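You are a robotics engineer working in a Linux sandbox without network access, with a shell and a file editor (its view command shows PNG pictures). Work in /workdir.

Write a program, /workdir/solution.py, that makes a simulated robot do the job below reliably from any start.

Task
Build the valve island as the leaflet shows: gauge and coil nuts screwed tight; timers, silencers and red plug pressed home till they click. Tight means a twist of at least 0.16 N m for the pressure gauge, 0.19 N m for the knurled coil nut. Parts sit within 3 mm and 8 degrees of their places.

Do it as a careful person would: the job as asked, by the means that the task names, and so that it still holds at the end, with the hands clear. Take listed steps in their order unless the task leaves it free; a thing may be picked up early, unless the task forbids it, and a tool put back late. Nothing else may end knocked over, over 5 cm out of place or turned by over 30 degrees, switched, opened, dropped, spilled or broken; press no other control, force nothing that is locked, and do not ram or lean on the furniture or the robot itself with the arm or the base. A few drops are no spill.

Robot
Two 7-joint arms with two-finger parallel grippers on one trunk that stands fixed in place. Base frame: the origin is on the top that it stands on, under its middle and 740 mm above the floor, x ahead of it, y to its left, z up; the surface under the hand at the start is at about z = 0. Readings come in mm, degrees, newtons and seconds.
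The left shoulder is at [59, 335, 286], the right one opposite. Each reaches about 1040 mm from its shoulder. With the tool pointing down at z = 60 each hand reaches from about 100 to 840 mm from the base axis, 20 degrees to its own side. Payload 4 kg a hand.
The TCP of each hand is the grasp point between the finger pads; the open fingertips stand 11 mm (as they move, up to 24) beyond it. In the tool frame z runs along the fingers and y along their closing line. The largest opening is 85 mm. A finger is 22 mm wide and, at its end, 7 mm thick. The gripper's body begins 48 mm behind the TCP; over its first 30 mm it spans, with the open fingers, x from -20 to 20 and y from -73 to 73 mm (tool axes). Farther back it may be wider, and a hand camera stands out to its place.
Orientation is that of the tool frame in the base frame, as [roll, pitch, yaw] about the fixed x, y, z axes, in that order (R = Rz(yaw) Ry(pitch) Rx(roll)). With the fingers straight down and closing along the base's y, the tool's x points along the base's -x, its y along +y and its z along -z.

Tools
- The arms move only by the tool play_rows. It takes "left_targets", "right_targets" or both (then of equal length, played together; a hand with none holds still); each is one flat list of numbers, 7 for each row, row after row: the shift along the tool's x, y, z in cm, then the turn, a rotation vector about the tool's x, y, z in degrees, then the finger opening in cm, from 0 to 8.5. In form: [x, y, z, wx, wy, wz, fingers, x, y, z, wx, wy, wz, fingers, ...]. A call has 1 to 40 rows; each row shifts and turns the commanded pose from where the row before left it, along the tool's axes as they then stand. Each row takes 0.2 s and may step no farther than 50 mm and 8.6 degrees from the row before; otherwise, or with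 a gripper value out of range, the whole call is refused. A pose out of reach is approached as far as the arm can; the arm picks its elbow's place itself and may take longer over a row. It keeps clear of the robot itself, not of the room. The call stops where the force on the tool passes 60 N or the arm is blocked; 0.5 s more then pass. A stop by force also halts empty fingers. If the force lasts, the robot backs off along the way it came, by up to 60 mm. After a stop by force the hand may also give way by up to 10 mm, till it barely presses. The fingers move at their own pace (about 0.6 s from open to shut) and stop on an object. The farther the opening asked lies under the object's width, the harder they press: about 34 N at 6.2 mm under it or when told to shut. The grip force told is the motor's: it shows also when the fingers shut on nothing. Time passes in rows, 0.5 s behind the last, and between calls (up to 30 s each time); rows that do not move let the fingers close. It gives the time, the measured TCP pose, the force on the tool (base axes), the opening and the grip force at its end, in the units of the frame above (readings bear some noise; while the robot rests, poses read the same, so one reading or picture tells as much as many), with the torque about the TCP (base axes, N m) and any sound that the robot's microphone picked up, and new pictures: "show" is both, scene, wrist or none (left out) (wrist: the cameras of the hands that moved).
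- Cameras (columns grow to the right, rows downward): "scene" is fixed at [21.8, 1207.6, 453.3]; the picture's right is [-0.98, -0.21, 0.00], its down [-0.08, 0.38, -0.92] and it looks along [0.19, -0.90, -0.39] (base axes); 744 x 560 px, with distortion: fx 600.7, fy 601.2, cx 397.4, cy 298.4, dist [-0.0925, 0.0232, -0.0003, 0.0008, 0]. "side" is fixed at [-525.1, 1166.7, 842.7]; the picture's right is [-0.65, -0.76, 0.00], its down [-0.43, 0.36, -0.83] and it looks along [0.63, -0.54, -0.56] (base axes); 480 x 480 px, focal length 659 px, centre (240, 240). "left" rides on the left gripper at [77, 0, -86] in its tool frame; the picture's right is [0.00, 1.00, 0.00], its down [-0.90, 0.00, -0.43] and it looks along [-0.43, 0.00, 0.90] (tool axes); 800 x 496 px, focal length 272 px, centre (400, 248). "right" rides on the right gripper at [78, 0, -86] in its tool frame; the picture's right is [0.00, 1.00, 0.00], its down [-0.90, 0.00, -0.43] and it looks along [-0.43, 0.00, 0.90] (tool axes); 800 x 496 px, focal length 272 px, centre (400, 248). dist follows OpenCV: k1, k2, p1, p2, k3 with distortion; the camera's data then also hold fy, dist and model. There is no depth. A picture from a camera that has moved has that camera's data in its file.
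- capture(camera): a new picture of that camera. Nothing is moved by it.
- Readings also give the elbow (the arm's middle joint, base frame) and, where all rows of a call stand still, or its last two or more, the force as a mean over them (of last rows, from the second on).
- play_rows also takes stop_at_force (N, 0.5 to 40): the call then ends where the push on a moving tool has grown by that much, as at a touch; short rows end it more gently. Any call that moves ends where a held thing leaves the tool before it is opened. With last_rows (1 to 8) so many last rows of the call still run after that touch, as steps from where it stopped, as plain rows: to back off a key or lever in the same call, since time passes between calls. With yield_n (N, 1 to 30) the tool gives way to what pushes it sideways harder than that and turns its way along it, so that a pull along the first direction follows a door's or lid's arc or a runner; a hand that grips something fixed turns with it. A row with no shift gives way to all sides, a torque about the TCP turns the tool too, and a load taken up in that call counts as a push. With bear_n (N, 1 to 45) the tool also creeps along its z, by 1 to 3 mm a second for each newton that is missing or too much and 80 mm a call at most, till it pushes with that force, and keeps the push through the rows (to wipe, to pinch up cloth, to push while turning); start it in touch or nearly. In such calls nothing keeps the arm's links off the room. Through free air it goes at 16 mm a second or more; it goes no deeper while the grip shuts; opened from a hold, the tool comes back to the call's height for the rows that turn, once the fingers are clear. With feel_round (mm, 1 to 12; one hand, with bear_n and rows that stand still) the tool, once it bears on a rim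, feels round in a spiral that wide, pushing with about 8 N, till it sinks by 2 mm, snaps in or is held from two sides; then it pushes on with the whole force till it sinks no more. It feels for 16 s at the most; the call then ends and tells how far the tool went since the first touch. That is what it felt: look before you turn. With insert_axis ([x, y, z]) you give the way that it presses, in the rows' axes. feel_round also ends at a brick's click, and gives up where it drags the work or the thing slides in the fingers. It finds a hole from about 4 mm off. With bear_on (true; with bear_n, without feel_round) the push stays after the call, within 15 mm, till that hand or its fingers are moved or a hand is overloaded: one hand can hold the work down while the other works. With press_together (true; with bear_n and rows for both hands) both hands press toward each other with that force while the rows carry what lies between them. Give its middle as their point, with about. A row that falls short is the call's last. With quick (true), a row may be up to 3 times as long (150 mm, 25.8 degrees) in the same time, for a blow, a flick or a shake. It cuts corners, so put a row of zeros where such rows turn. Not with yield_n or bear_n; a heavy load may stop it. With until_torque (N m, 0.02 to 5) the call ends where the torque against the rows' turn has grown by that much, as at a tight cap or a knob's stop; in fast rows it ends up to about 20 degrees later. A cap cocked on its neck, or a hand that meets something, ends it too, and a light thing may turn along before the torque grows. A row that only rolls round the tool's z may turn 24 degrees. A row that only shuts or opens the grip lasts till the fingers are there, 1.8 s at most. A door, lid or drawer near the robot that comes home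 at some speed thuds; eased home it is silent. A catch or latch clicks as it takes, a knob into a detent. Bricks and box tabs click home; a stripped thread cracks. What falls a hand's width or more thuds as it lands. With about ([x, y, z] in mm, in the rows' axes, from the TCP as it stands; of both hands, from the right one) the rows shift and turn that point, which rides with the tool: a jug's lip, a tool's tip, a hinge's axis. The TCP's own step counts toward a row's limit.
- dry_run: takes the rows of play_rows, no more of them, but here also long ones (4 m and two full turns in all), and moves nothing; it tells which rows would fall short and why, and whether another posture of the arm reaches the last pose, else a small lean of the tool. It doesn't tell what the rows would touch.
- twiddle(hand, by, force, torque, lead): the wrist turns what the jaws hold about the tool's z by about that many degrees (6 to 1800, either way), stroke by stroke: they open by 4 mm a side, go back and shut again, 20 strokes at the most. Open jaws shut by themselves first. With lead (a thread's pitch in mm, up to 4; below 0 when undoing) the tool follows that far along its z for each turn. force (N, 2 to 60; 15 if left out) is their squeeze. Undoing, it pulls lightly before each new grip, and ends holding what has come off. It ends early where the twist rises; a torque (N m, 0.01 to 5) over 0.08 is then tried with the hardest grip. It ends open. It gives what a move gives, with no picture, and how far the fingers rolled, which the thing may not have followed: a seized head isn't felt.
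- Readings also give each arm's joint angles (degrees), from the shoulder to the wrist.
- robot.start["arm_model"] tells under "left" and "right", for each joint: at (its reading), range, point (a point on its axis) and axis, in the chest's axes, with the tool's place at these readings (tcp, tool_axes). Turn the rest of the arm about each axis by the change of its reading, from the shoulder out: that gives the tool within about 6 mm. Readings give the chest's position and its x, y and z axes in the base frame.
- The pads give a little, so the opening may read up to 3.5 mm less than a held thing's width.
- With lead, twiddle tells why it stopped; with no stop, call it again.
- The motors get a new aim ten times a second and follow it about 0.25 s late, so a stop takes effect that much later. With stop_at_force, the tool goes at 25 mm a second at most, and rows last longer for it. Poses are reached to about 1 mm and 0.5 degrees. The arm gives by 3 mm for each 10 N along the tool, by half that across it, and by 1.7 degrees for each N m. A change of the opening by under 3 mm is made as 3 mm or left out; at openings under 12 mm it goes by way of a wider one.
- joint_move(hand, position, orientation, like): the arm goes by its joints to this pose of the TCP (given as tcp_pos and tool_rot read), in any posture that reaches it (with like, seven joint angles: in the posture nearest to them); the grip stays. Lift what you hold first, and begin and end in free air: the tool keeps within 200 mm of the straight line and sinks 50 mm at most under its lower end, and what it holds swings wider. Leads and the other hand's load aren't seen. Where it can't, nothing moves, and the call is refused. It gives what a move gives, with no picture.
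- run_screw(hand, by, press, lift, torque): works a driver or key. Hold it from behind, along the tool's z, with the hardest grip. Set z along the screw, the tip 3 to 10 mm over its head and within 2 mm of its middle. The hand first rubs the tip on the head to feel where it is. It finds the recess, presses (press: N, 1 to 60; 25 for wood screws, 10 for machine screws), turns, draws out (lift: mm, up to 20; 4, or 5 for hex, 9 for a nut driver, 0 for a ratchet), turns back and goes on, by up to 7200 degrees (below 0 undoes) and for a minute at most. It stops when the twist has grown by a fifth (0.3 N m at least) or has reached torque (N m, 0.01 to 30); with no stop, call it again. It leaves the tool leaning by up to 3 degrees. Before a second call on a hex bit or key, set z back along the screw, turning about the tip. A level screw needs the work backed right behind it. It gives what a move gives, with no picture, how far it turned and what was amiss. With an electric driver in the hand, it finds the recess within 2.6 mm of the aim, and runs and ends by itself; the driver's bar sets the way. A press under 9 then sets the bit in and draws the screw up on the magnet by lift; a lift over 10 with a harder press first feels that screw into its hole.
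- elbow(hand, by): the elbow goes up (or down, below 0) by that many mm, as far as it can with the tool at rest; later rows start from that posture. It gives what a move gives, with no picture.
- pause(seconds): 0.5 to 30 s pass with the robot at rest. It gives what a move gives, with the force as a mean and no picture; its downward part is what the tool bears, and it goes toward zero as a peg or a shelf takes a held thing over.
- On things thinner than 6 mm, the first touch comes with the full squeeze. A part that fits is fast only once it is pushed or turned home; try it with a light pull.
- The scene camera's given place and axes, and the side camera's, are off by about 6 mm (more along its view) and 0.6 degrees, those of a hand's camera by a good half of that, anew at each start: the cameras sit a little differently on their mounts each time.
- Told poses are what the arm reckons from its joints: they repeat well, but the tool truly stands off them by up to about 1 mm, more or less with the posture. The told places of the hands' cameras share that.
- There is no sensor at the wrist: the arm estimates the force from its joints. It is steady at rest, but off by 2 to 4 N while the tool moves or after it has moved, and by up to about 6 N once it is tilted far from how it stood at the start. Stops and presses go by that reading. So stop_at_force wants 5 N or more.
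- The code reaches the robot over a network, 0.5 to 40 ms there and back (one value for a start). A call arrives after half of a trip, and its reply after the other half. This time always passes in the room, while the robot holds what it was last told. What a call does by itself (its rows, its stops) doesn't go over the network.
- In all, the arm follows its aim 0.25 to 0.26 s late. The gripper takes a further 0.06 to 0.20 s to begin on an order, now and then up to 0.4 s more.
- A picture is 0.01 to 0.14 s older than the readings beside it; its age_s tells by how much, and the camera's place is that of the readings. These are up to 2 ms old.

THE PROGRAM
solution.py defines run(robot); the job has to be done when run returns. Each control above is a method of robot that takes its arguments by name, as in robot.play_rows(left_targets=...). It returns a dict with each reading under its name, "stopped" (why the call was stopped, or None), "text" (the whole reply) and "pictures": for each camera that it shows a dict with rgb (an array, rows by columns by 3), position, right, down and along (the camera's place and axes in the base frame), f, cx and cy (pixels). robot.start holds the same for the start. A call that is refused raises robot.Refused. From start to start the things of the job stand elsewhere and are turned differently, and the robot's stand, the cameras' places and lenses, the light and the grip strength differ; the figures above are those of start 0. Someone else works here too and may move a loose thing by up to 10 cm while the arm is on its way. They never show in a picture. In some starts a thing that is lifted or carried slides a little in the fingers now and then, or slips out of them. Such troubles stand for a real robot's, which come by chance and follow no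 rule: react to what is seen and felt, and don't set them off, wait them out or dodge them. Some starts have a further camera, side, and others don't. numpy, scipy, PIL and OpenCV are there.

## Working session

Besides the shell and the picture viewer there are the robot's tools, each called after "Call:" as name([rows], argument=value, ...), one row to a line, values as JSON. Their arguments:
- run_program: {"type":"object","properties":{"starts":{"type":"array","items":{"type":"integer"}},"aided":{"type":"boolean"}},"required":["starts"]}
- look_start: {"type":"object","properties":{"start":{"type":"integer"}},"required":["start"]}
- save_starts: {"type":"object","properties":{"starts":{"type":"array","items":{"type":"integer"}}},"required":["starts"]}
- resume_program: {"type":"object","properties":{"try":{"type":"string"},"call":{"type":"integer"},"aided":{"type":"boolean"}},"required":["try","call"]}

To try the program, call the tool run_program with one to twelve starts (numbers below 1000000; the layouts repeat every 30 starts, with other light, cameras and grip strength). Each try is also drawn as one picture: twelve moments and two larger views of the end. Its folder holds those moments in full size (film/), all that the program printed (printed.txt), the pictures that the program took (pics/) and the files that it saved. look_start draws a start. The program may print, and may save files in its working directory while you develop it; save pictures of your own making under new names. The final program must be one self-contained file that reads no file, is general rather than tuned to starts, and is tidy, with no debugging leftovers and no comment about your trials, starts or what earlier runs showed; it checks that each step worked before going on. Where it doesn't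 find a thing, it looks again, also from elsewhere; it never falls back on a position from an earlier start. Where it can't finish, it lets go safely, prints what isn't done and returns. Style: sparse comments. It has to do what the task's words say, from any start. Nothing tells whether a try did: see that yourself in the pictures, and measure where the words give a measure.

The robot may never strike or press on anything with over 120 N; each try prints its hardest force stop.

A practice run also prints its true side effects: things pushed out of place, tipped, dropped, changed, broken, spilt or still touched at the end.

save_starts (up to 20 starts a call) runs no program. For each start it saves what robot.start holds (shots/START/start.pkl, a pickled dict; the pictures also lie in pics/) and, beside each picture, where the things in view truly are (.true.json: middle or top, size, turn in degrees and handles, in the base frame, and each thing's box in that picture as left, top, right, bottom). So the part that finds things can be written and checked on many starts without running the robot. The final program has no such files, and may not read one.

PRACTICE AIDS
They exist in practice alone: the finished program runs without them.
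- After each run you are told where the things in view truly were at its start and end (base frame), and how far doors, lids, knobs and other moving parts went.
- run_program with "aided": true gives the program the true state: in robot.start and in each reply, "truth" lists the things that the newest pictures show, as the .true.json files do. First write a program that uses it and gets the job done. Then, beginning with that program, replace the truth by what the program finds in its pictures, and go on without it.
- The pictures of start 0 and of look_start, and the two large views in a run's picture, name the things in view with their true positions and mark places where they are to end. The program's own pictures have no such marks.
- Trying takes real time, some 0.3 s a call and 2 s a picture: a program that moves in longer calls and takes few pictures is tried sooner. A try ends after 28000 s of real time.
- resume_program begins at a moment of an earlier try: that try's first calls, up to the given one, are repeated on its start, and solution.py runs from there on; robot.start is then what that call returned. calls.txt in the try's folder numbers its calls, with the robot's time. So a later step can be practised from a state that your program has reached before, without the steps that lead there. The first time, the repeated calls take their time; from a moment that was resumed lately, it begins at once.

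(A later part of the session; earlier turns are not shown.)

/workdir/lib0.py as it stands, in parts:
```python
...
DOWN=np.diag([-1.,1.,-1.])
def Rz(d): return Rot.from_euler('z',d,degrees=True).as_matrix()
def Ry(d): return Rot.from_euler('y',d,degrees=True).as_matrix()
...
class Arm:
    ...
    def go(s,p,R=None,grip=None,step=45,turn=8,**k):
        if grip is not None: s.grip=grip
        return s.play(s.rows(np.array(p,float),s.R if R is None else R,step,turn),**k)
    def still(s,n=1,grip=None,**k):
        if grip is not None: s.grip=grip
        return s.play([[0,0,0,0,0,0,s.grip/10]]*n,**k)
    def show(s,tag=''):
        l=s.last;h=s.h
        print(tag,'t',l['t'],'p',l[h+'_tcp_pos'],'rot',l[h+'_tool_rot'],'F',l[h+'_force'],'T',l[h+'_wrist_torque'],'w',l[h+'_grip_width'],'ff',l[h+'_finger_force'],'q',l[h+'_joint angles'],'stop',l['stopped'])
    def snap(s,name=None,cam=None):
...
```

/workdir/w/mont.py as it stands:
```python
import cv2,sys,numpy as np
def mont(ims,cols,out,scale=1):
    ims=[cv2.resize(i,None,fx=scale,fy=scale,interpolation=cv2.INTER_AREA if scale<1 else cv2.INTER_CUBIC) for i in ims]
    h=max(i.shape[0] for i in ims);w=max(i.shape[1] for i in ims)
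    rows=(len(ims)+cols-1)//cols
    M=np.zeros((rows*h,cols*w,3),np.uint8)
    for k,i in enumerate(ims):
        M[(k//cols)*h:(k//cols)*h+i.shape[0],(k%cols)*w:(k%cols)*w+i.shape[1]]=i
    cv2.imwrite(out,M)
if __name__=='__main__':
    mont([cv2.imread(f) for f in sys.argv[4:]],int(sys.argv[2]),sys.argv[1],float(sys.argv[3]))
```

View /workdir/w/a.png

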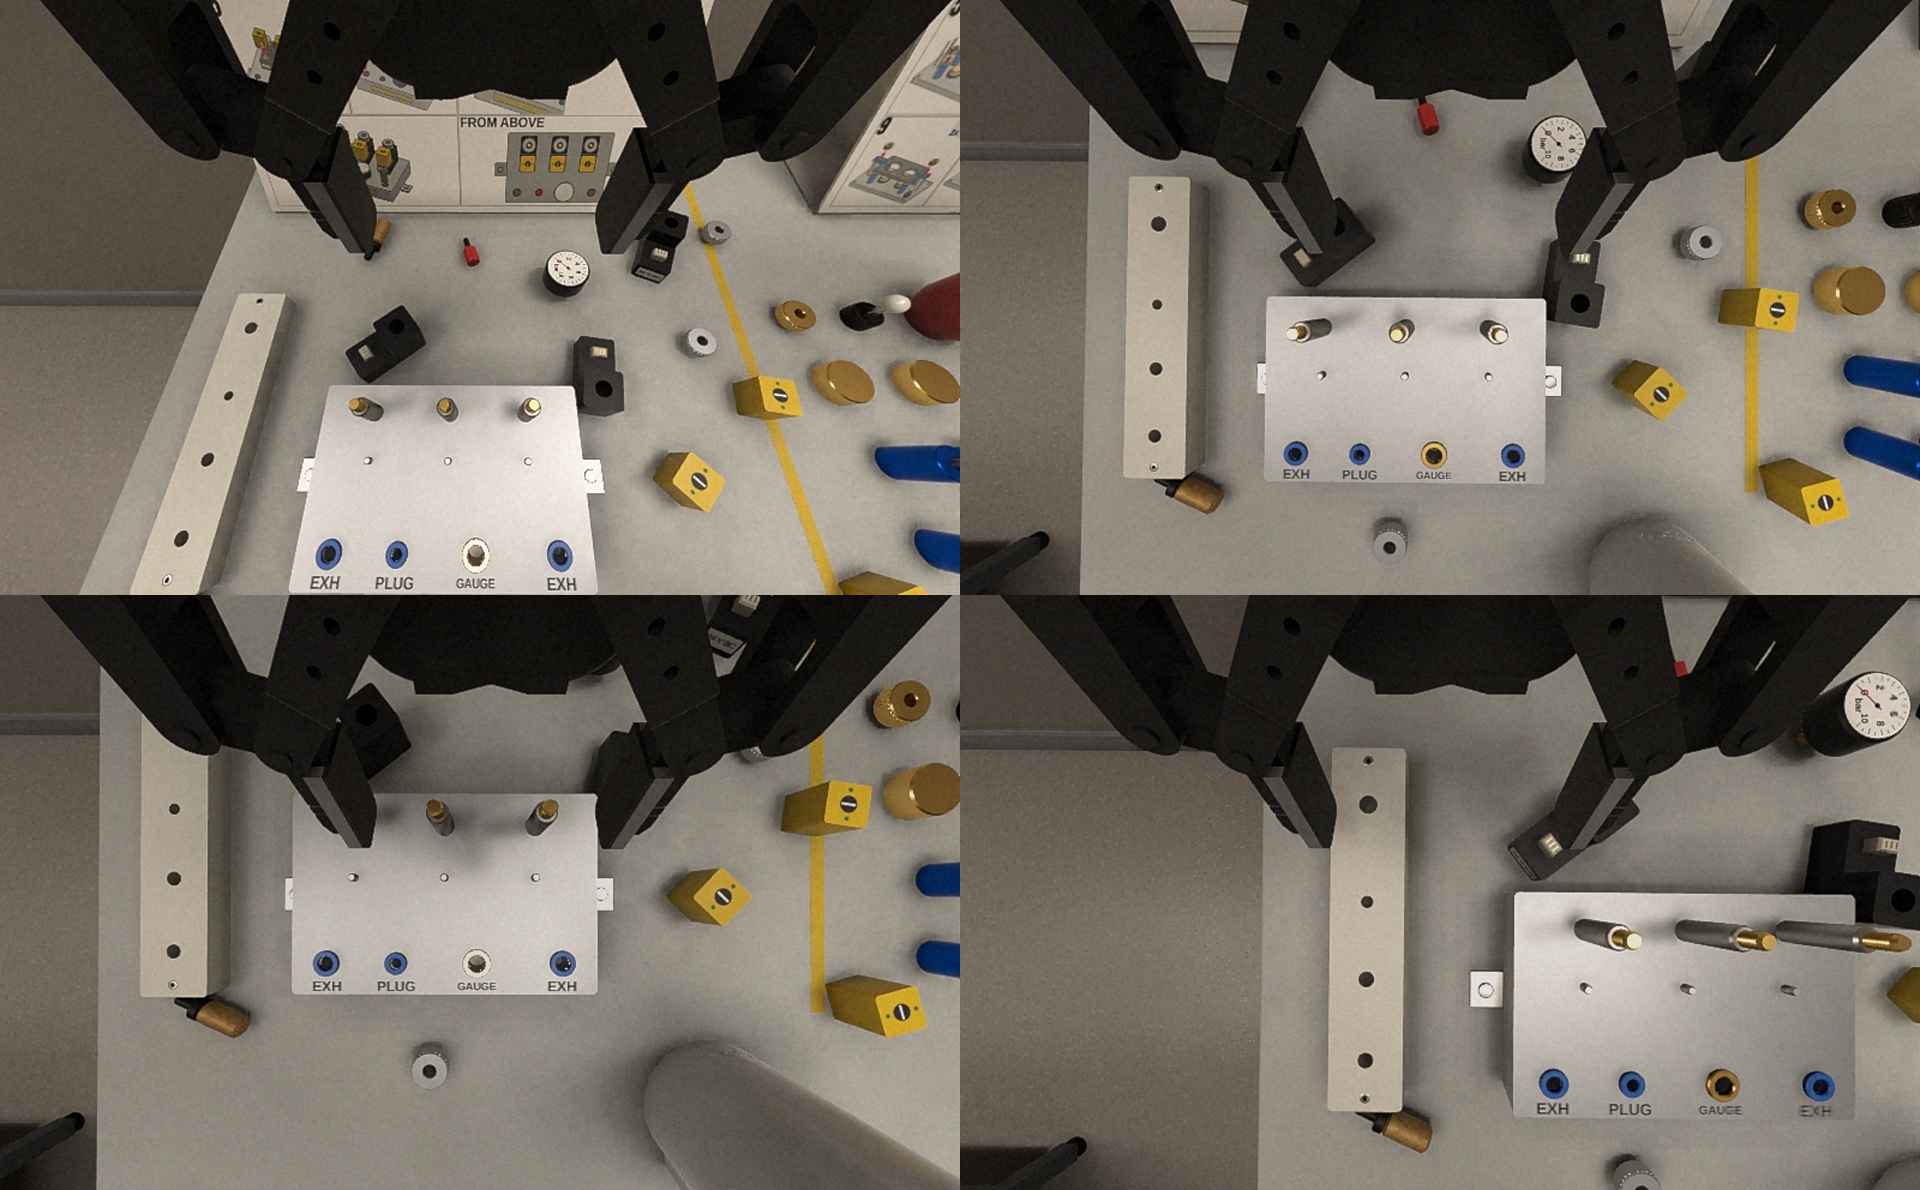

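```bash
cd /workdir; cat > w/tri.py <<'E'
import numpy as np,cv2,pickle,json,glob
def ray(pic,u,v):
    d=np.array(pic['along'])+np.array(pic['right'])*(u-pic['cx'])/pic['f']+np.array(pic['down'])*(v-pic['cy'])/pic['f']
    return np.array(pic['position']),d/np.linalg.norm(d)
def tri(rays):
    A=np.zeros((3,3));b=np.zeros(3)
    for o,d in rays:
        M=np.eye(3)-np.outer(d,d);A+=M;b+=M@o
    p=np.linalg.solve(A,b)
    return p,[np.linalg.norm(np.cross(p-o,d)) for o,d in rays]
E
python3 - <<'E'
import sys; sys.path.insert(0,'/workdir/w')
from tri import *
P=[pickle.load(open(f'/workdir/runs/003_start0/m{i}.pkl','rb'))['pic'] for i in range(4)]
def uv(i,x,y):
    x-=960*(i%2);y-=595*(i//2)
    return 799-((x+.5)/1.2-.5),495-((y+.5)/1.2-.5)
F={'exhL':[(328,554),(1295,453),(326,963),(1553,1084)],'plug':[(397,554),(1359,454),(396,963),(1631,1084)],'gauge':[(475,555),(1434,455),(476,963),(1723,1085)],'exhR':[(560,556),(1513,455),(563,964),(1819,1086)],
'pinL':[(367,461),(1321,376),(352,877),(1587,989)],'pinM':[(448,461),(1405,376),(444,877),(1690,990)],'pinR':[(528,461),(1489,377),(536,877),(1794,991)],
'stemL':[(356,405),(1293,333),None,(1633,941)],'stemM':[(446,405),(1399,334),(435,807),(1769,942)],'stemR':[(534,405),(1501,335),(550,807),(1903,942)],
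'cFL':[(331,386),(1267,296),(292,793),(1514,892)],'cNR':[None,(1544,484),(597,995),(1855,1119)],'cNL':[None,(1265,481),(292,993),(1514,1117)],'cFR':[(574,387),(1545,299),(598,794),(1855,896)],
'r1':[(251,328),(1158,224),None,(1368,804)],'r2':[(228,396),(1157,304),(174,809),(1367,902)],'r3':[(207,459),(1156,369),(174,878),(1366,979)],'r4':[(181,538),(1154,436),(173,951),(1365,1060)]}
for k,v in F.items():
    p,e=tri([ray(P[i],*uv(i,*q)) for i,q in enumerate(v) if q])
    print(k,p.round(1),np.round(e,1))
for i in range(30):
    th={}
    for f in glob.glob(f'/workdir/shots/{i}/pics/*.true.json'):
        for t in json.load(open(f))['things']:
            if t['name'] in('leaflet','datum ball','large red gauge cup'): th[(t['name'],tuple(t['centre']))]=t
    print(i,[(k[0][:5],k[1][:2],t['yaw']) for k,t in sorted(th.items())])
E
```

```text
exhL [164.7 584.8  30.1] [2.  0.1 0.8 1.5]
plug [164.4 541.6  30.1] [2.1 0.4 0.8 1.4]
gauge [164.5 492.   31.5] [1.8 0.6 0.6 1.1]
exhR [163.9 438.8  31.2] [1.7 0.3 1.  1.1]
pinL [217.2 567.1  32.6] [1.7 0.6 0.3 1.2]
pinM [217.1 511.1  32.9] [1.8 0.2 0.5 1.3]
pinR [216.9 455.6  34.3] [1.9 0.3 0.8 1.2]
stemL [249.5 566.8  73.9] [1.4 0.5 1.4]
stemM [249.  510.3  74.5] [1.4 0.4 0.8 1. ]
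stemR [248.9 455.6  75.5] [1.3 0.3 1.  0.5]
cFL [269.9 605.8  27. ] [1.6 0.2 0.6 1.1]
cNR [143.6 417.1  29.4] [0.3 0.3 0.1]
cNL [144.7 606.   28.4] [0.4 0.7 0.8]
cFR [268.2 416.5  29.9] [1.1 0.5 0.9 0.9]
r1 [322.2 690.9  14.8] [1.5 0.7 0.8]
r2 [263.8 691.1  15.2] [1.6 0.1 0.5 1.2]
r3 [218.1 690.9  15.9] [2.1 0.7 0.6 1.3]
r4 [170.4 691.1  16.5] [2.1 0.5 0.8 1.2]
0 [('datum', (342.0, 138.0), 180.0), ('large', (342.0, 66.0), -90.0), ('leafl', (564.0, -90.0), -90.0)]
1 []
2 [('large', (392.0, 116.0), -90.0), ('leafl', (614.0, -40.0), -90.0)]
3 [('leafl', (614.0, 165.0), -90.0)]
4 [('leafl', (564.0, 215.0), -90.0)]
5 [('leafl', (605.0, 183.0), -90.0)]
6 [('leafl', (564.0, 215.0), -90.0)]
7 [('large', (392.0, 116.0), -90.0), ('leafl', (594.0, 550.0), -91.0)]
8 [('leafl', (614.0, 165.0), -90.0)]
9 [('large', (392.0, 116.0), -90.0), ('leafl', (614.0, 565.0), -90.0)]
10 [('datum', (392.0, 188.0), 180.0), ('large', (392.0, 116.0), -90.0)]
11 [('datum', (392.0, 188.0), 180.0), ('large', (392.0, 116.0), -90.0)]
12 [('datum', (342.0, 138.0), 180.0), ('large', (342.0, 66.0), -90.0)]
13 [('leafl', (564.0, 215.0), -90.0)]
14 [('large', (392.0, 116.0), -90.0)]
15 [('large', (342.0, 66.0), -90.0), ('leafl', (564.0, -90.0), -90.0), ('leafl', (564.0, 515.0), -90.0)]
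16 [('large', (392.0, 116.0), -90.0), ('leafl', (614.0, -40.0), -90.0)]
17 [('datum', (342.0, -162.0), 180.0)]
18 [('large', (392.0, 116.0), -90.0), ('leafl', (614.0, -40.0), -90.0)]
19 [('leafl', (614.0, 165.0), -90.0)]
20 [('large', (392.0, 116.0), -90.0), ('leafl', (614.0, -40.0), -90.0)]
21 [('large', (392.0, 116.0), -90.0), ('leafl', (598.0, 548.0), -92.0), ('leafl', (614.0, -40.0), -90.0)]
22 [('leafl', (614.0, 215.0), -90.0)]
23 []
24 [('large', (392.0, 116.0), -90.0), ('leafl', (614.0, -40.0), -90.0)]
25 [('leafl', (614.0, 165.0), -90.0)]
26 [('datum', (392.0, 188.0), 180.0), ('large', (392.0, 116.0), -90.0), ('leafl', (614.0, -40.0), -90.0)]
27 [('large', (292.0, 116.0), -90.0), ('leafl', (514.0, -40.0), -90.0), ('leafl', (514.0, 565.0), -90.0)]
28 [('leafl', (559.0, 231.0), -89.0)]
29 [('large', (392.0, 116.0), -90.0), ('leafl', (614.0, -40.0), -90.0)]
```

```bash
cd /workdir; cat > exp2.py <<'E'
def pose(z,x):
    z=np.array(z,float);z/=np.linalg.norm(z);x=np.array(x,float);x-=z*(x@z);x/=np.linalg.norm(x)
    return np.column_stack([x,np.cross(z,x),z])
def run(robot):
    a=Arm(robot);b=Arm(robot,'right')
    Rb=pose([0,1,0],[0,0,1])
    b.go([380,0,300],DOWN);b.go([380,100,300],Rz(90)@DOWN);b.go([380,100,300],Rz(90)@Ry(-90)@DOWN);b.show('R')
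    print(b.R.round(2))
    items=[('coil',[414,314,22],-114+90,45),('timer',[267,261,22],171-180,45),('nut',[316,297,24],0,45),('gauge',[376,414,38],0,60)]
    for name,c,yaw,op in items:
        c=np.array(c,float)
        R=Rz(yaw)@DOWN
        a.go([c[0],c[1],150],R,grip=op);a.show(name);a.snap(name+'_above')
        a.go(c+[0,0,40],R);a.still(2);a.snap(name+'_near')
        a.go(c,R,step=10);a.still(1);a.show('down');a.snap(name+'_down')
        a.still(1,grip=0);a.still(2);a.show('grip');a.snap(name+'_grip')
        a.go([c[0],c[1],200],R);a.snap(name+'_held')
        a.go([380,260,360],Rz(-90)@DOWN)
        Rh=Rz(-90)@Ry(-90)@DOWN
        a.go([380,200,360],Rh);a.show('hor')
        a.go([380,140,360],Rh);b.snap(name+'_under')
        a.go([380,130,360],Rz(-90)@Ry(-50)@DOWN);b.snap(name+'_under2')
        a.go([380,130,390],Rz(-90)@DOWN);b.snap(name+'_side')
        a.go([380,170,390],Rz(-90)@DOWN)
        a.go([380,170,390],Rz(0)@DOWN);a.go([380,140,390],Rz(0)@DOWN);b.snap(name+'_side2')
        a.go([380,260,390],DOWN)
        a.go([c[0],c[1],150],R);a.go(c+[0,0,20],R);a.go(c,R,step=5);a.still(2,grip=op);a.still(2);a.go([c[0],c[1],150],R)
E
cat lib0.py exp2.py > solution.py
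```

```text
(no output)
```

Call:
run_program(starts=[0], aided=true)

```text
start 0: the program ran to its end; ended at 150 s after 132 calls; force stops 0; side effects: none; picture: runs/004_start0/film.png
truly, at the start (base frame, mm): black solenoid coil middle [286.0, 396.0, 18.0], turned 81.0 degrees; black solenoid coil middle [414.0, 314.0, 18.0], turned -114.0 degrees; black solenoid coil middle [310.0, 575.0, 18.0], turned -142.0 degrees; bronze silencer middle [127.0, 680.0, 8.0], turned -115.0 degrees; bronze silencer middle [428.0, 603.0, 8.0], turned -15.0 degrees; red blanking plug middle [415.0, 504.0, 7.0], turned 17.0 degrees; pressure gauge middle [376.0, 414.0, 19.0], turned -180.0 degrees; knurled coil nut middle [316.0, 297.0, 7.0], turned -61.0 degrees; yellow cycle timer middle [267.0, 261.0, 15.0], turned 171.0 degrees; knurled coil nut middle [437.0, 243.0, 7.0], turned 24.0 degrees; yellow cycle timer middle [136.0, 229.0, 15.0], turned 105.0 degrees; knurled coil nut middle [90.0, 527.0, 7.0], turned -128.0 degrees; yellow cycle timer middle [208.0, 340.0, 15.0], turned -44.0 degrees; large red gauge cup middle [342.0, 66.0, 38.0], turned -90.0 degrees; datum ball middle [342.0, 138.0, 22.0], turned 180.0 degrees; leaflet middle [564.0, -90.0, 133.0], turned -90.0 degrees
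truly, at the end (base frame, mm): black solenoid coil middle [286.0, 396.0, 18.0], turned 81.0 degrees; black solenoid coil middle [414.0, 313.0, 18.0], turned -114.0 degrees; black solenoid coil middle [310.0, 575.0, 18.0], turned -142.0 degrees; bronze silencer middle [127.0, 680.0, 8.0], turned -115.0 degrees; bronze silencer middle [428.0, 603.0, 8.0], turned -15.0 degrees; red blanking plug middle [415.0, 504.0, 7.0], turned 17.0 degrees; pressure gauge middle [377.0, 415.0, 19.0], turned -180.0 degrees; knurled coil nut middle [340.0, 265.0, 7.0], turned -74.0 degrees; yellow cycle timer middle [267.0, 261.0, 15.0], turned 171.0 degrees; knurled coil nut middle [437.0, 243.0, 7.0], turned 24.0 degrees; yellow cycle timer middle [136.0, 229.0, 15.0], turned 105.0 degrees; knurled coil nut middle [90.0, 527.0, 7.0], turned -128.0 degrees; yellow cycle timer middle [208.0, 340.0, 15.0], turned -44.0 degrees; leaflet middle [564.0, 515.0, 133.0], turned -90.0 degrees; brass thumb nut middle [342.0, 200.0, 7.0], turned 180.0 degrees; large red gauge cup middle [342.0, 66.0, 38.0], turned -90.0 degrees
.3, -8.4, 20.1, -150.2] stop None
grip t 16.1 p [414.2, 314.1, 23.5] rot [179.8, 0.1, 155.9] F [-0.8, -0.5, 2.9] T [0.05, 0.05, 0.0] w 30.0 ff 33.7 q [6.4, 35.5, 5.3, 124.2, -8.4, 20.4, -150.2] stop None
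hor t 22.7 p [381.7, 200.9, 359.4] rot [163.7, 90.0, 74.2] F [-0.7, 4.1, -2.7] T [-0.01, 0.28, 0.06] w 30.0 ff 34.0 q [-22.1, 32.7, 10.3, 121.3, -64.3, 107.5, -21.0] stop None
timer t 43.4 p [267.1, 260.4, 149.5] rot [-179.8, 0.2, 170.9] F [0.0, -0.6, 1.3] T [0.08, 0.04, 0.01] w 45.5 ff 0.1 q [95.5, 21.9, 99.4, 140.3, -30.3, 47.5, -144.9] stop None
down t 49.0 p [269.3, 260.5, 82.0] rot [179.8, -0.2, 171.0] F [-1.4, -0.4, 0.6] T [0.1, -0.19, -0.02] w 45.5 ff 0.0 q [30.4, 16.7, 15.0, 144.9, -12.4, 19.6, -175.4] stop None
grip t 51.6 p [269.3, 260.5, 82.0] rot [179.8, -0.2, 171.0] F [-1.3, -0.4, 0.7] T [0.08, -0.16, -0.03] w 0.0 ff 27.3 q [30.4, 16.7, 15.0, 144.9, -12.4, 19.6, -175.4] stop None
hor t 60.4 p [379.7, 200.2, 359.9] rot [-125.1, 89.8, 144.7] F [-1.0, 4.4, -2.8] T [-0.16, 0.23, 0.16] w 0.0 ff 27.6 q [118.3, -39.4, 138.8, 121.9, -54.0, 82.8, -35.1] stop None
nut t 81.3 p [315.9, 297.1, 149.9] rot [-179.6, -0.3, 179.9] F [-0.5, -0.7, 0.1] T [-0.01, 0.02, 0.1] w 44.9 ff 0.1 q [65.3, 14.8, 70.8, 134.0, -21.2, 43.3, -159.3] stop None
down t 85.7 p [315.5, 297.5, 24.0] rot [-179.8, 0.2, 179.8] F [-0.5, -2.0, 0.8] T [0.25, -0.03, 0.01] w 44.9 ff 0.0 q [30.6, 33.9, 32.1, 142.7, -67.7, 18.9, -116.4] stop None
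grip t 88.2 p [315.6, 297.5, 24.0] rot [-179.8, 0.2, 179.8] F [-0.4, -1.9, 1.0] T [0.25, -0.02, 0.01] w 24.8 ff 33.2 q [30.6, 33.9, 32.1, 142.7, -67.7, 18.9, -116.5] stop None
hor t 95.9 p [379.8, 200.1, 359.5] rot [88.0, 90.0, -2.3] F [-0.8, 4.1, -2.5] T [-0.08, 0.21, 0.14] w 24.8 ff 34.1 q [108.6, -48.6, 120.7, 122.3, -48.1, 70.2, -43.9] stop None
gauge t 117.8 p [375.9, 412.8, 149.0] rot [-179.7, 0.1, -179.8] F [-0.4, -0.8, 0.7] T [0.21, 0.05, 0.05] w 60.4 ff 0.1 q [142.1, -16.6, 157.0, 122.5, 9.1, 42.5, -171.2] stop None
down t 122.5 p [375.9, 414.4, 39.0] rot [179.8, -0.1, -179.9] F [0.0, -0.5, 1.1] T [0.07, 0.15, -0.02] w 60.4 ff 0.0 q [153.8, -32.0, 170.5, 129.0, 15.4, 20.1, -176.5] stop None
grip t 125.3 p [376.0, 413.9, 38.2] rot [-179.9, 0.0, 179.6] F [-0.4, -0.7, 0.4] T [0.16, 0.1, -0.06] w 39.9 ff 33.5 q [153.2, -32.2, 170.0, 129.0, 15.4, 19.9, -175.8] stop None
hor t 132.7 p [379.8, 200.7, 359.6] rot [-150.9, 89.9, 119.0] F [-0.9, 3.4, -2.4] T [-0.1, 0.16, 0.16] w 39.9 ff 33.9 q [118.7, -39.1, 139.6, 122.0, -54.2, 83.2, -34.7] stop None
```

```bash
cd /workdir; python3 - <<'E'
import cv2,pickle,numpy as np
import sys; sys.path.insert(0,'w')
from mont import mont
ims=[]
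for n in ['coil','nut','gauge']:
  for k in ['under','under2','side','side2']:
    im=cv2.imread(f'runs/004_start0/{n}_{k}.png')[40:340,250:550]
    im=(255*(im/255.)**0.7).astype(np.uint8)
    ims.append(im)
mont(ims,4,'w/a.png',1.6)
E
```

```text
(no output)
```

View /workdir/w/a.png

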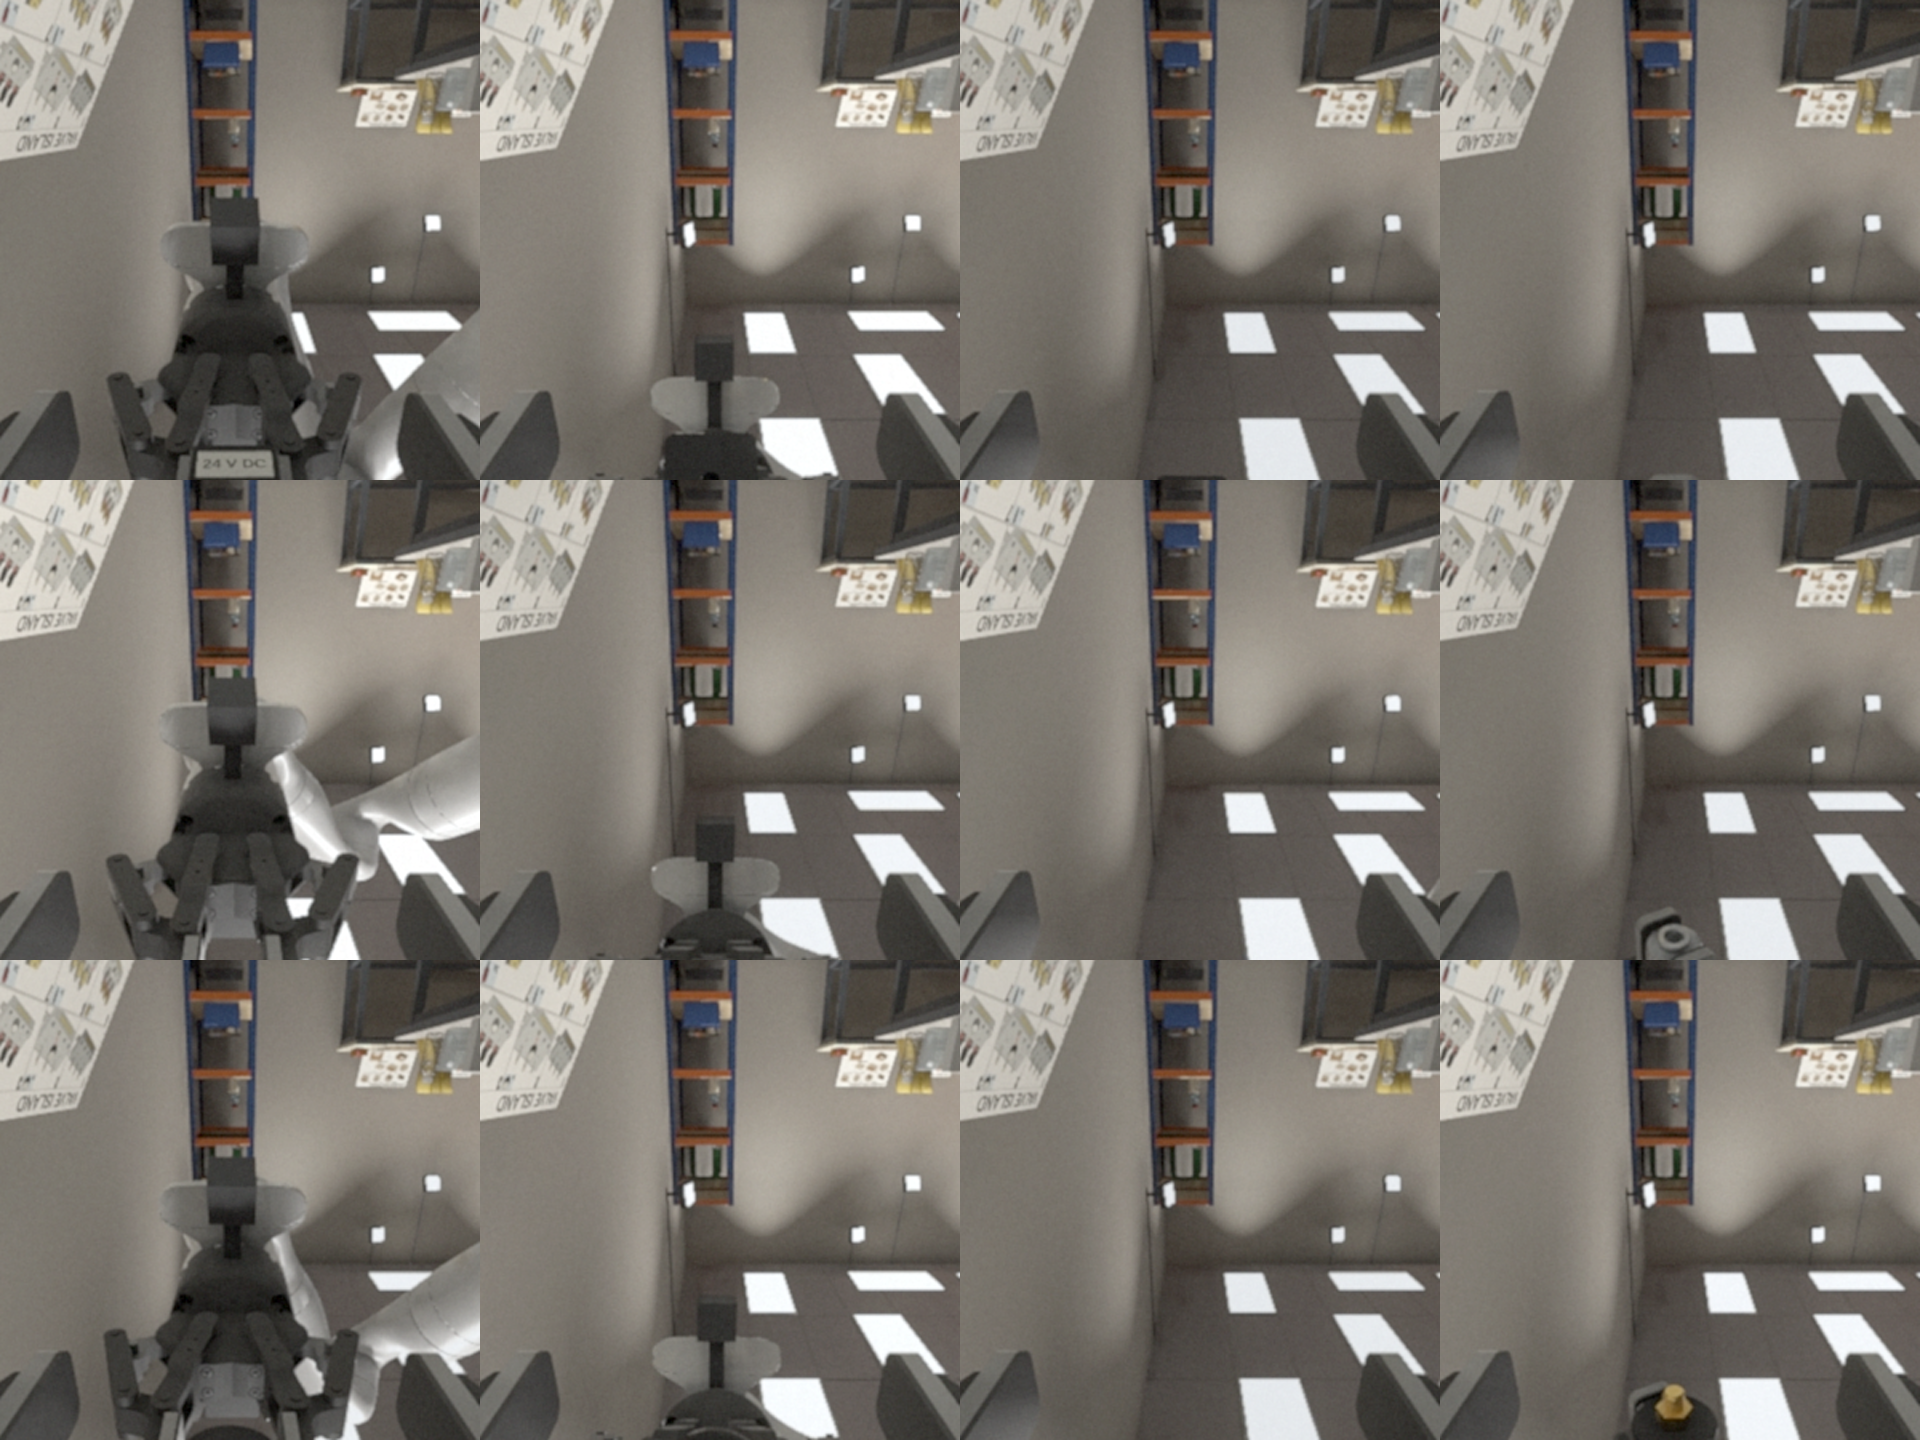

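```bash
cd /workdir; python3 - <<'E'
import pickle,numpy as np
from scipy.spatial.transform import Rotation as Rot
np.set_printoptions(suppress=True,precision=3,linewidth=150)
for st in (0,2,5):
  s=pickle.load(open(f'shots/{st}/start.pkl','rb'))
  for h in('left','right'):
    m=s['arm_model'][h]
    P=np.array(m['point']);A=np.array(m['axis']);t=np.array(m['tcp']);R=np.array(m['tool_axes']).T
    for i in range(6,-1,-1):
        r=Rot.from_rotvec(-A[i]*m['at'][i],degrees=True).as_matrix()
        P[i+1:]=(P[i+1:]-P[i])@r.T+P[i];A[i+1:]=A[i+1:]@r.T;t=r@(t-P[i])+P[i];R=r@R
    print(st,h,P.round(1).tolist(),t.round(1))
    if st==0: print(A.round(2).tolist(),R.round(2).tolist())
E
cat > exp2.py <<'E'
def run(robot):
    a=Arm(robot);b=Arm(robot,'right')
    b.go([380,0,300],DOWN);b.go([380,100,300],Rz(90)@DOWN);b.go([380,100,360],Rz(90)@Ry(-90)@DOWN);b.show('R')
    items=[('coil',[414,314,22],-114+90,45,0),('timer',[267,261,26],171-180,45,15),('nut',[316,297,24],0,45,0),('gauge',[376,414,42],0,60,0)]
    for name,c,yaw,op,tilt in items:
        c=np.array(c,float)
        R=Rz(yaw)@Ry(tilt)@DOWN
        a.go([c[0],c[1],150],R,grip=op);robot.elbow(hand='left',by=200);a.still(1);a.show(name);a.snap(name+'_above')
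        a.go(c+[0,0,40],R);a.still(2);a.snap(name+'_near')
        a.go(c,R,step=10);a.still(1);a.show('down');a.snap(name+'_down')
        a.still(1,grip=0);a.still(2);a.show('grip');a.snap(name+'_grip')
        a.go([c[0],c[1],200],R);a.snap(name+'_held')
        a.go([380,260,300],Rz(-90)@DOWN)
        Rh=Rz(-90)@Ry(-90)@DOWN
        a.go([380,200,300],Rh);a.show('hor')
        a.go([380,130,300],Rh);b.snap(name+'_under')
        a.go([380,120,300],Rz(-90)@Ry(-55)@DOWN);b.snap(name+'_under2')
        a.go([380,230,300],Rz(-90)@DOWN)
        a.go([380,230,300],Rz(-90)@DOWN)
        a.go([380,260,300],DOWN)
        a.go([c[0],c[1],150],R);robot.elbow(hand='left',by=200);a.still(1);a.go(c+[0,0,20],R);a.go(c,R,step=5);a.still(2,grip=op);a.still(2);a.show('rel');a.go([c[0],c[1],150],R)
E
cat lib0.py exp2.py > solution.py
```

```text
0 left [[60.0, 330.0, -128.3], [60.0, 335.3, 0.0], [60.0, 341.8, 210.4], [60.0, 335.4, 420.8], [60.0, 329.0, 629.2], [59.9, 328.8, 735.1], [59.9, 328.7, 902.6]] [  59.9  328.7 1044.6]
[[0.0, 0.0, -1.0], [-0.0, 1.0, 0.0], [0.0, 0.0, 1.0], [-0.0, 1.0, -0.0], [-0.0, 0.0, 1.0], [-0.0, 1.0, -0.0], [-0.0, 0.0, 1.0]] [[-1.0, 0.0, -0.0], [-0.0, -1.0, 0.0], [-0.0, 0.0, 1.0]]
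0 right [[60.0, -330.0, -128.3], [60.0, -335.4, 0.0], [60.0, -341.7, 210.4], [60.0, -335.4, 420.8], [60.0, -329.0, 629.1], [60.0, -328.9, 735.1], [60.0, -328.7, 902.6]] [  60.  -328.6 1044.6]
[[0.0, 0.0, 1.0], [-0.0, 1.0, 0.0], [-0.0, 0.0, -1.0], [0.0, 1.0, -0.0], [-0.0, 0.0, -1.0], [0.0, 1.0, -0.0], [0.0, -0.0, -1.0]] [[-1.0, 0.0, -0.0], [-0.0, -1.0, 0.0], [-0.0, 0.0, 1.0]]
2 left [[60.0, 330.0, -128.3], [60.0, 335.3, 0.0], [59.9, 341.8, 210.4], [60.0, 335.3, 420.9], [60.1, 328.9, 629.3], [60.0, 328.8, 735.3], [60.1, 328.6, 902.8]] [  60.   328.6 1044.8]
2 right [[60.0, -330.0, -128.3], [60.0, -335.4, 0.0], [60.0, -341.7, 210.4], [60.0, -335.4, 420.8], [60.0, -329.0, 629.1], [60.1, -328.8, 735.1], [60.0, -328.6, 902.5]] [  60.  -328.6 1044.6]
5 left [[60.0, 330.0, -128.3], [60.0, 335.4, -0.0], [60.0, 341.8, 210.4], [60.0, 335.4, 420.8], [60.0, 329.0, 629.2], [60.0, 328.9, 735.1], [60.0, 328.7, 902.6]] [  60.1  328.6 1044.6]
5 right [[60.0, -330.0, -128.3], [60.0, -335.4, -0.0], [60.0, -341.8, 210.4], [60.0, -335.4, 420.9], [60.1, -329.0, 629.2], [60.0, -328.8, 735.1], [60.0, -328.6, 902.6]] [  60.  -328.6 1044.6]
```

Call:
run_program(starts=[0], aided=true)

```text
start 0: the program ran to its end; ended at 160 s after 131 calls; force stops 0; side effects: none; picture: runs/005_start0/film.png
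truly, at the start (base frame, mm): black solenoid coil middle [286.0, 396.0, 18.0], turned 81.0 degrees; black solenoid coil middle [414.0, 314.0, 18.0], turned -114.0 degrees; black solenoid coil middle [310.0, 575.0, 18.0], turned -142.0 degrees; bronze silencer middle [127.0, 680.0, 8.0], turned -115.0 degrees; bronze silencer middle [428.0, 603.0, 8.0], turned -15.0 degrees; red blanking plug middle [415.0, 504.0, 7.0], turned 17.0 degrees; pressure gauge middle [376.0, 414.0, 19.0], turned -180.0 degrees; knurled coil nut middle [316.0, 297.0, 7.0], turned -61.0 degrees; yellow cycle timer middle [267.0, 261.0, 15.0], turned 171.0 degrees; knurled coil nut middle [437.0, 243.0, 7.0], turned 24.0 degrees; yellow cycle timer middle [136.0, 229.0, 15.0], turned 105.0 degrees; knurled coil nut middle [90.0, 527.0, 7.0], turned -128.0 degrees; yellow cycle timer middle [208.0, 340.0, 15.0], turned -44.0 degrees; large red gauge cup middle [342.0, 66.0, 38.0], turned -90.0 degrees; datum ball middle [342.0, 138.0, 22.0], turned 180.0 degrees; leaflet middle [564.0, -90.0, 133.0], turned -90.0 degrees
truly, at the end (base frame, mm): black solenoid coil middle [286.0, 396.0, 18.0], turned 81.0 degrees; black solenoid coil middle [410.0, 316.0, 18.0], turned -114.0 degrees; black solenoid coil middle [310.0, 575.0, 18.0], turned -142.0 degrees; bronze silencer middle [127.0, 680.0, 8.0], turned -115.0 degrees; bronze silencer middle [428.0, 603.0, 8.0], turned -15.0 degrees; red blanking plug middle [415.0, 504.0, 7.0], turned 17.0 degrees; pressure gauge middle [376.0, 414.0, 19.0], turned 180.0 degrees; knurled coil nut middle [355.0, 304.0, 7.0], turned -111.0 degrees; yellow cycle timer middle [266.0, 261.0, 15.0], turned 171.0 degrees; knurled coil nut middle [437.0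, 243.0, 7.0], turned 24.0 degrees; yellow cycle timer middle [136.0, 229.0, 15.0], turned 105.0 degrees; knurled coil nut middle [90.0, 527.0, 7.0], turned -128.0 degrees; yellow cycle timer middle [208.0, 340.0, 15.0], turned -44.0 degrees; leaflet middle [564.0, 515.0, 133.0], turned -90.0 degrees; brass thumb nut middle [342.0, 200.0, 7.0], turned 180.0 degrees; brass anvil middle [281.0, 185.0, 8.0], turned -90.0 degrees
 15.2, 34.8, 128.3, -10.7, 54.8, -172.6] stop None
down t 51.3 p [267.4, 261.4, 26.2] rot [179.9, -14.8, 170.9] F [0.3, -0.8, 1.1] T [0.0, 0.06, 0.03] w 45.5 ff 0.1 q [34.7, 35.9, 25.6, 135.4, -31.1, 30.6, -152.9] stop None
grip t 53.9 p [267.2, 261.2, 26.3] rot [-179.9, -15.2, 171.3] F [0.1, -0.3, 1.1] T [-0.01, 0.06, 0.02] w 27.1 ff 33.9 q [34.5, 36.0, 25.7, 135.2, -31.2, 31.1, -153.0] stop None
hor t 61.0 p [380.1, 200.3, 300.6] rot [48.3, 89.5, -41.6] F [-1.2, 3.8, -2.2] T [0.0, 0.32, 0.19] w 26.7 ff 33.9 q [-13.0, 43.1, 23.0, 122.9, -63.4, 111.6, -6.7] stop None
rel t 81.2 p [267.1, 261.0, 25.6] rot [-179.9, -15.1, 170.8] F [-0.1, -1.3, 1.0] T [0.38, -0.12, 0.09] w 45.2 ff 0.0 q [38.3, 37.2, 31.0, 135.4, -36.0, 32.7, -147.2] stop None
nut t 85.0 p [315.5, 296.5, 150.2] rot [-179.9, -0.1, -180.0] F [-1.1, 0.0, -0.1] T [0.0, 0.0, -0.01] w 45.2 ff 0.2 q [51.4, 9.8, 50.9, 133.8, -11.8, 40.6, -171.9] stop None
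down t 89.1 p [316.2, 297.3, 23.8] rot [179.9, 0.3, -180.0] F [-0.8, -1.2, 0.5] T [0.19, -0.14, -0.01] w 45.2 ff 0.1 q [19.2, 31.7, 15.9, 142.2, -50.5, 10.6, -135.5] stop None
grip t 91.5 p [316.3, 297.5, 24.0] rot [179.9, 0.3, -180.0] F [0.3, -0.3, 2.2] T [0.12, -0.01, 0.0] w 24.8 ff 33.3 q [19.2, 31.6, 16.1, 142.2, -50.5, 10.7, -135.6] stop None
hor t 99.5 p [380.0, 201.0, 300.6] rot [-177.3, 90.0, 92.6] F [-1.5, 3.5, -2.4] T [-0.28, 0.03, 0.27] w 24.8 ff 33.3 q [-10.2, 43.8, 27.1, 122.8, -63.4, 114.1, -5.9] stop None
rel t 119.5 p [316.5, 296.6, 36.9] rot [-179.9, 0.0, 180.0] F [0.0, -1.0, 1.3] T [0.25, 0.12, 0.11] w 45.5 ff 0.1 q [26.9, 30.0, 26.3, 141.7, -50.3, 16.9, -134.7] stop None
gauge t 123.9 p [376.6, 413.8, 150.0] rot [179.6, -0.1, 180.0] F [-0.4, -0.3, -0.7] T [0.08, 0.09, 0.0] w 60.4 ff 0.0 q [20.5, 18.8, 44.6, 122.7, -18.2, 45.0, -144.5] stop None
down t 127.8 p [376.2, 413.5, 42.6] rot [-179.9, -0.1, 179.9] F [-0.1, 0.0, 0.1] T [-0.04, 0.09, 0.16] w 60.4 ff 0.0 q [6.7, 33.2, 29.5, 129.1, -37.8, 26.3, -126.5] stop None
grip t 130.5 p [376.3, 413.5, 42.5] rot [-179.9, -0.1, 179.9] F [0.0, 0.0, 0.2] T [-0.03, 0.08, 0.17] w 39.9 ff 33.4 q [6.7, 33.2, 29.5, 129.1, -37.8, 26.3, -126.4] stop None
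hor t 137.8 p [380.2, 200.9, 300.3] rot [-47.6, 89.7, -137.3] F [-2.0, 4.0, -2.0] T [0.02, 0.03, 0.31] w 39.9 ff 33.3 q [-16.7, 42.3, 18.0, 123.0, -63.2, 108.4, -8.9] stop None
rel t 158.7 p [376.1, 414.1, 42.6] rot [-179.9, 0.0, 179.7] F [-0.8, -0.8, 1.5] T [0.14, -0.02, 0.1] w 60.7 ff 0.1 q [6.7, 33.2, 29.5, 129.2, -37.9, 26.1, -126.0] stop None
```

```bash
cd /workdir; python3 - <<'E'
import cv2,pickle,numpy as np,glob
import sys; sys.path.insert(0,'w')
from mont import mont
d=sorted(glob.glob('runs/*'))[-1]
ims=[]
for k in ['under','under2']:
  for n in ['coil','timer','nut','gauge']:
    im=cv2.imread(f'{d}/{n}_{k}.png')[70:290,320:480]
    im=(255*(im/255.)**0.6).astype(np.uint8)
    ims.append(im)
mont(ims,4,'w/a.png',2.2)
E
```

```text
(no output)
```

View /workdir/w/a.png

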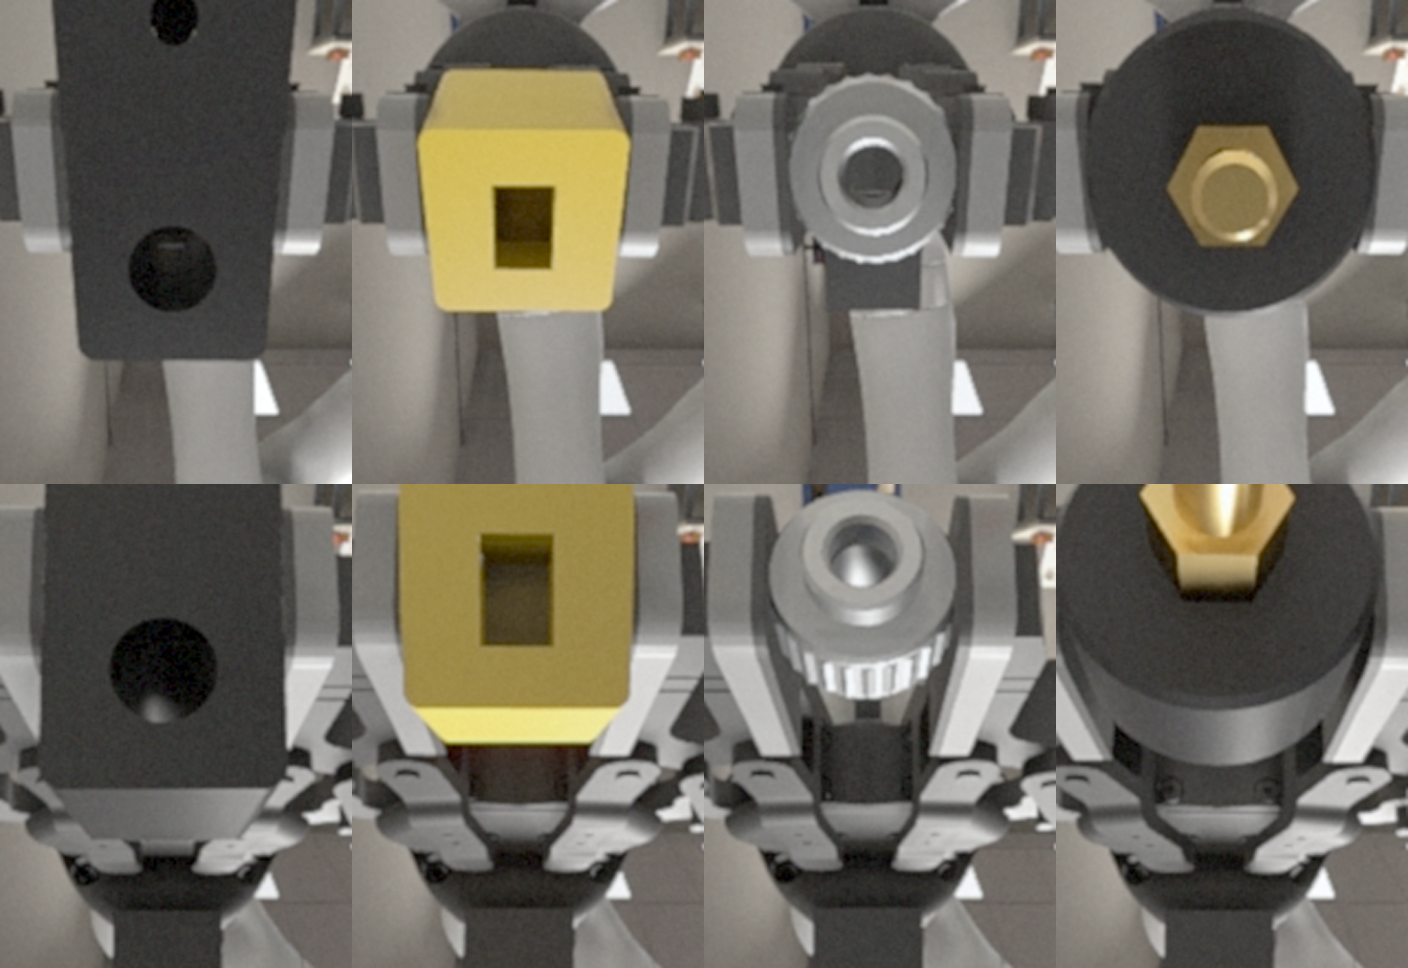

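```bash
cd /workdir; python3 - <<'E'
import cv2,pickle,numpy as np,glob
import sys; sys.path.insert(0,'w')
from mont import mont
d=sorted(glob.glob('runs/*'))[-1]
ims=[]
for k in ['down','grip']:
  for n in ['coil','timer','nut','gauge']:
    im=cv2.imread(f'{d}/{n}_{k}.png')[180:380,320:480][::-1,::-1]
    im=(255*(im/255.)**0.7).astype(np.uint8)
    ims.append(im)
mont(ims,4,'w/a.png',2.2)
E
```

```text
(no output)
```

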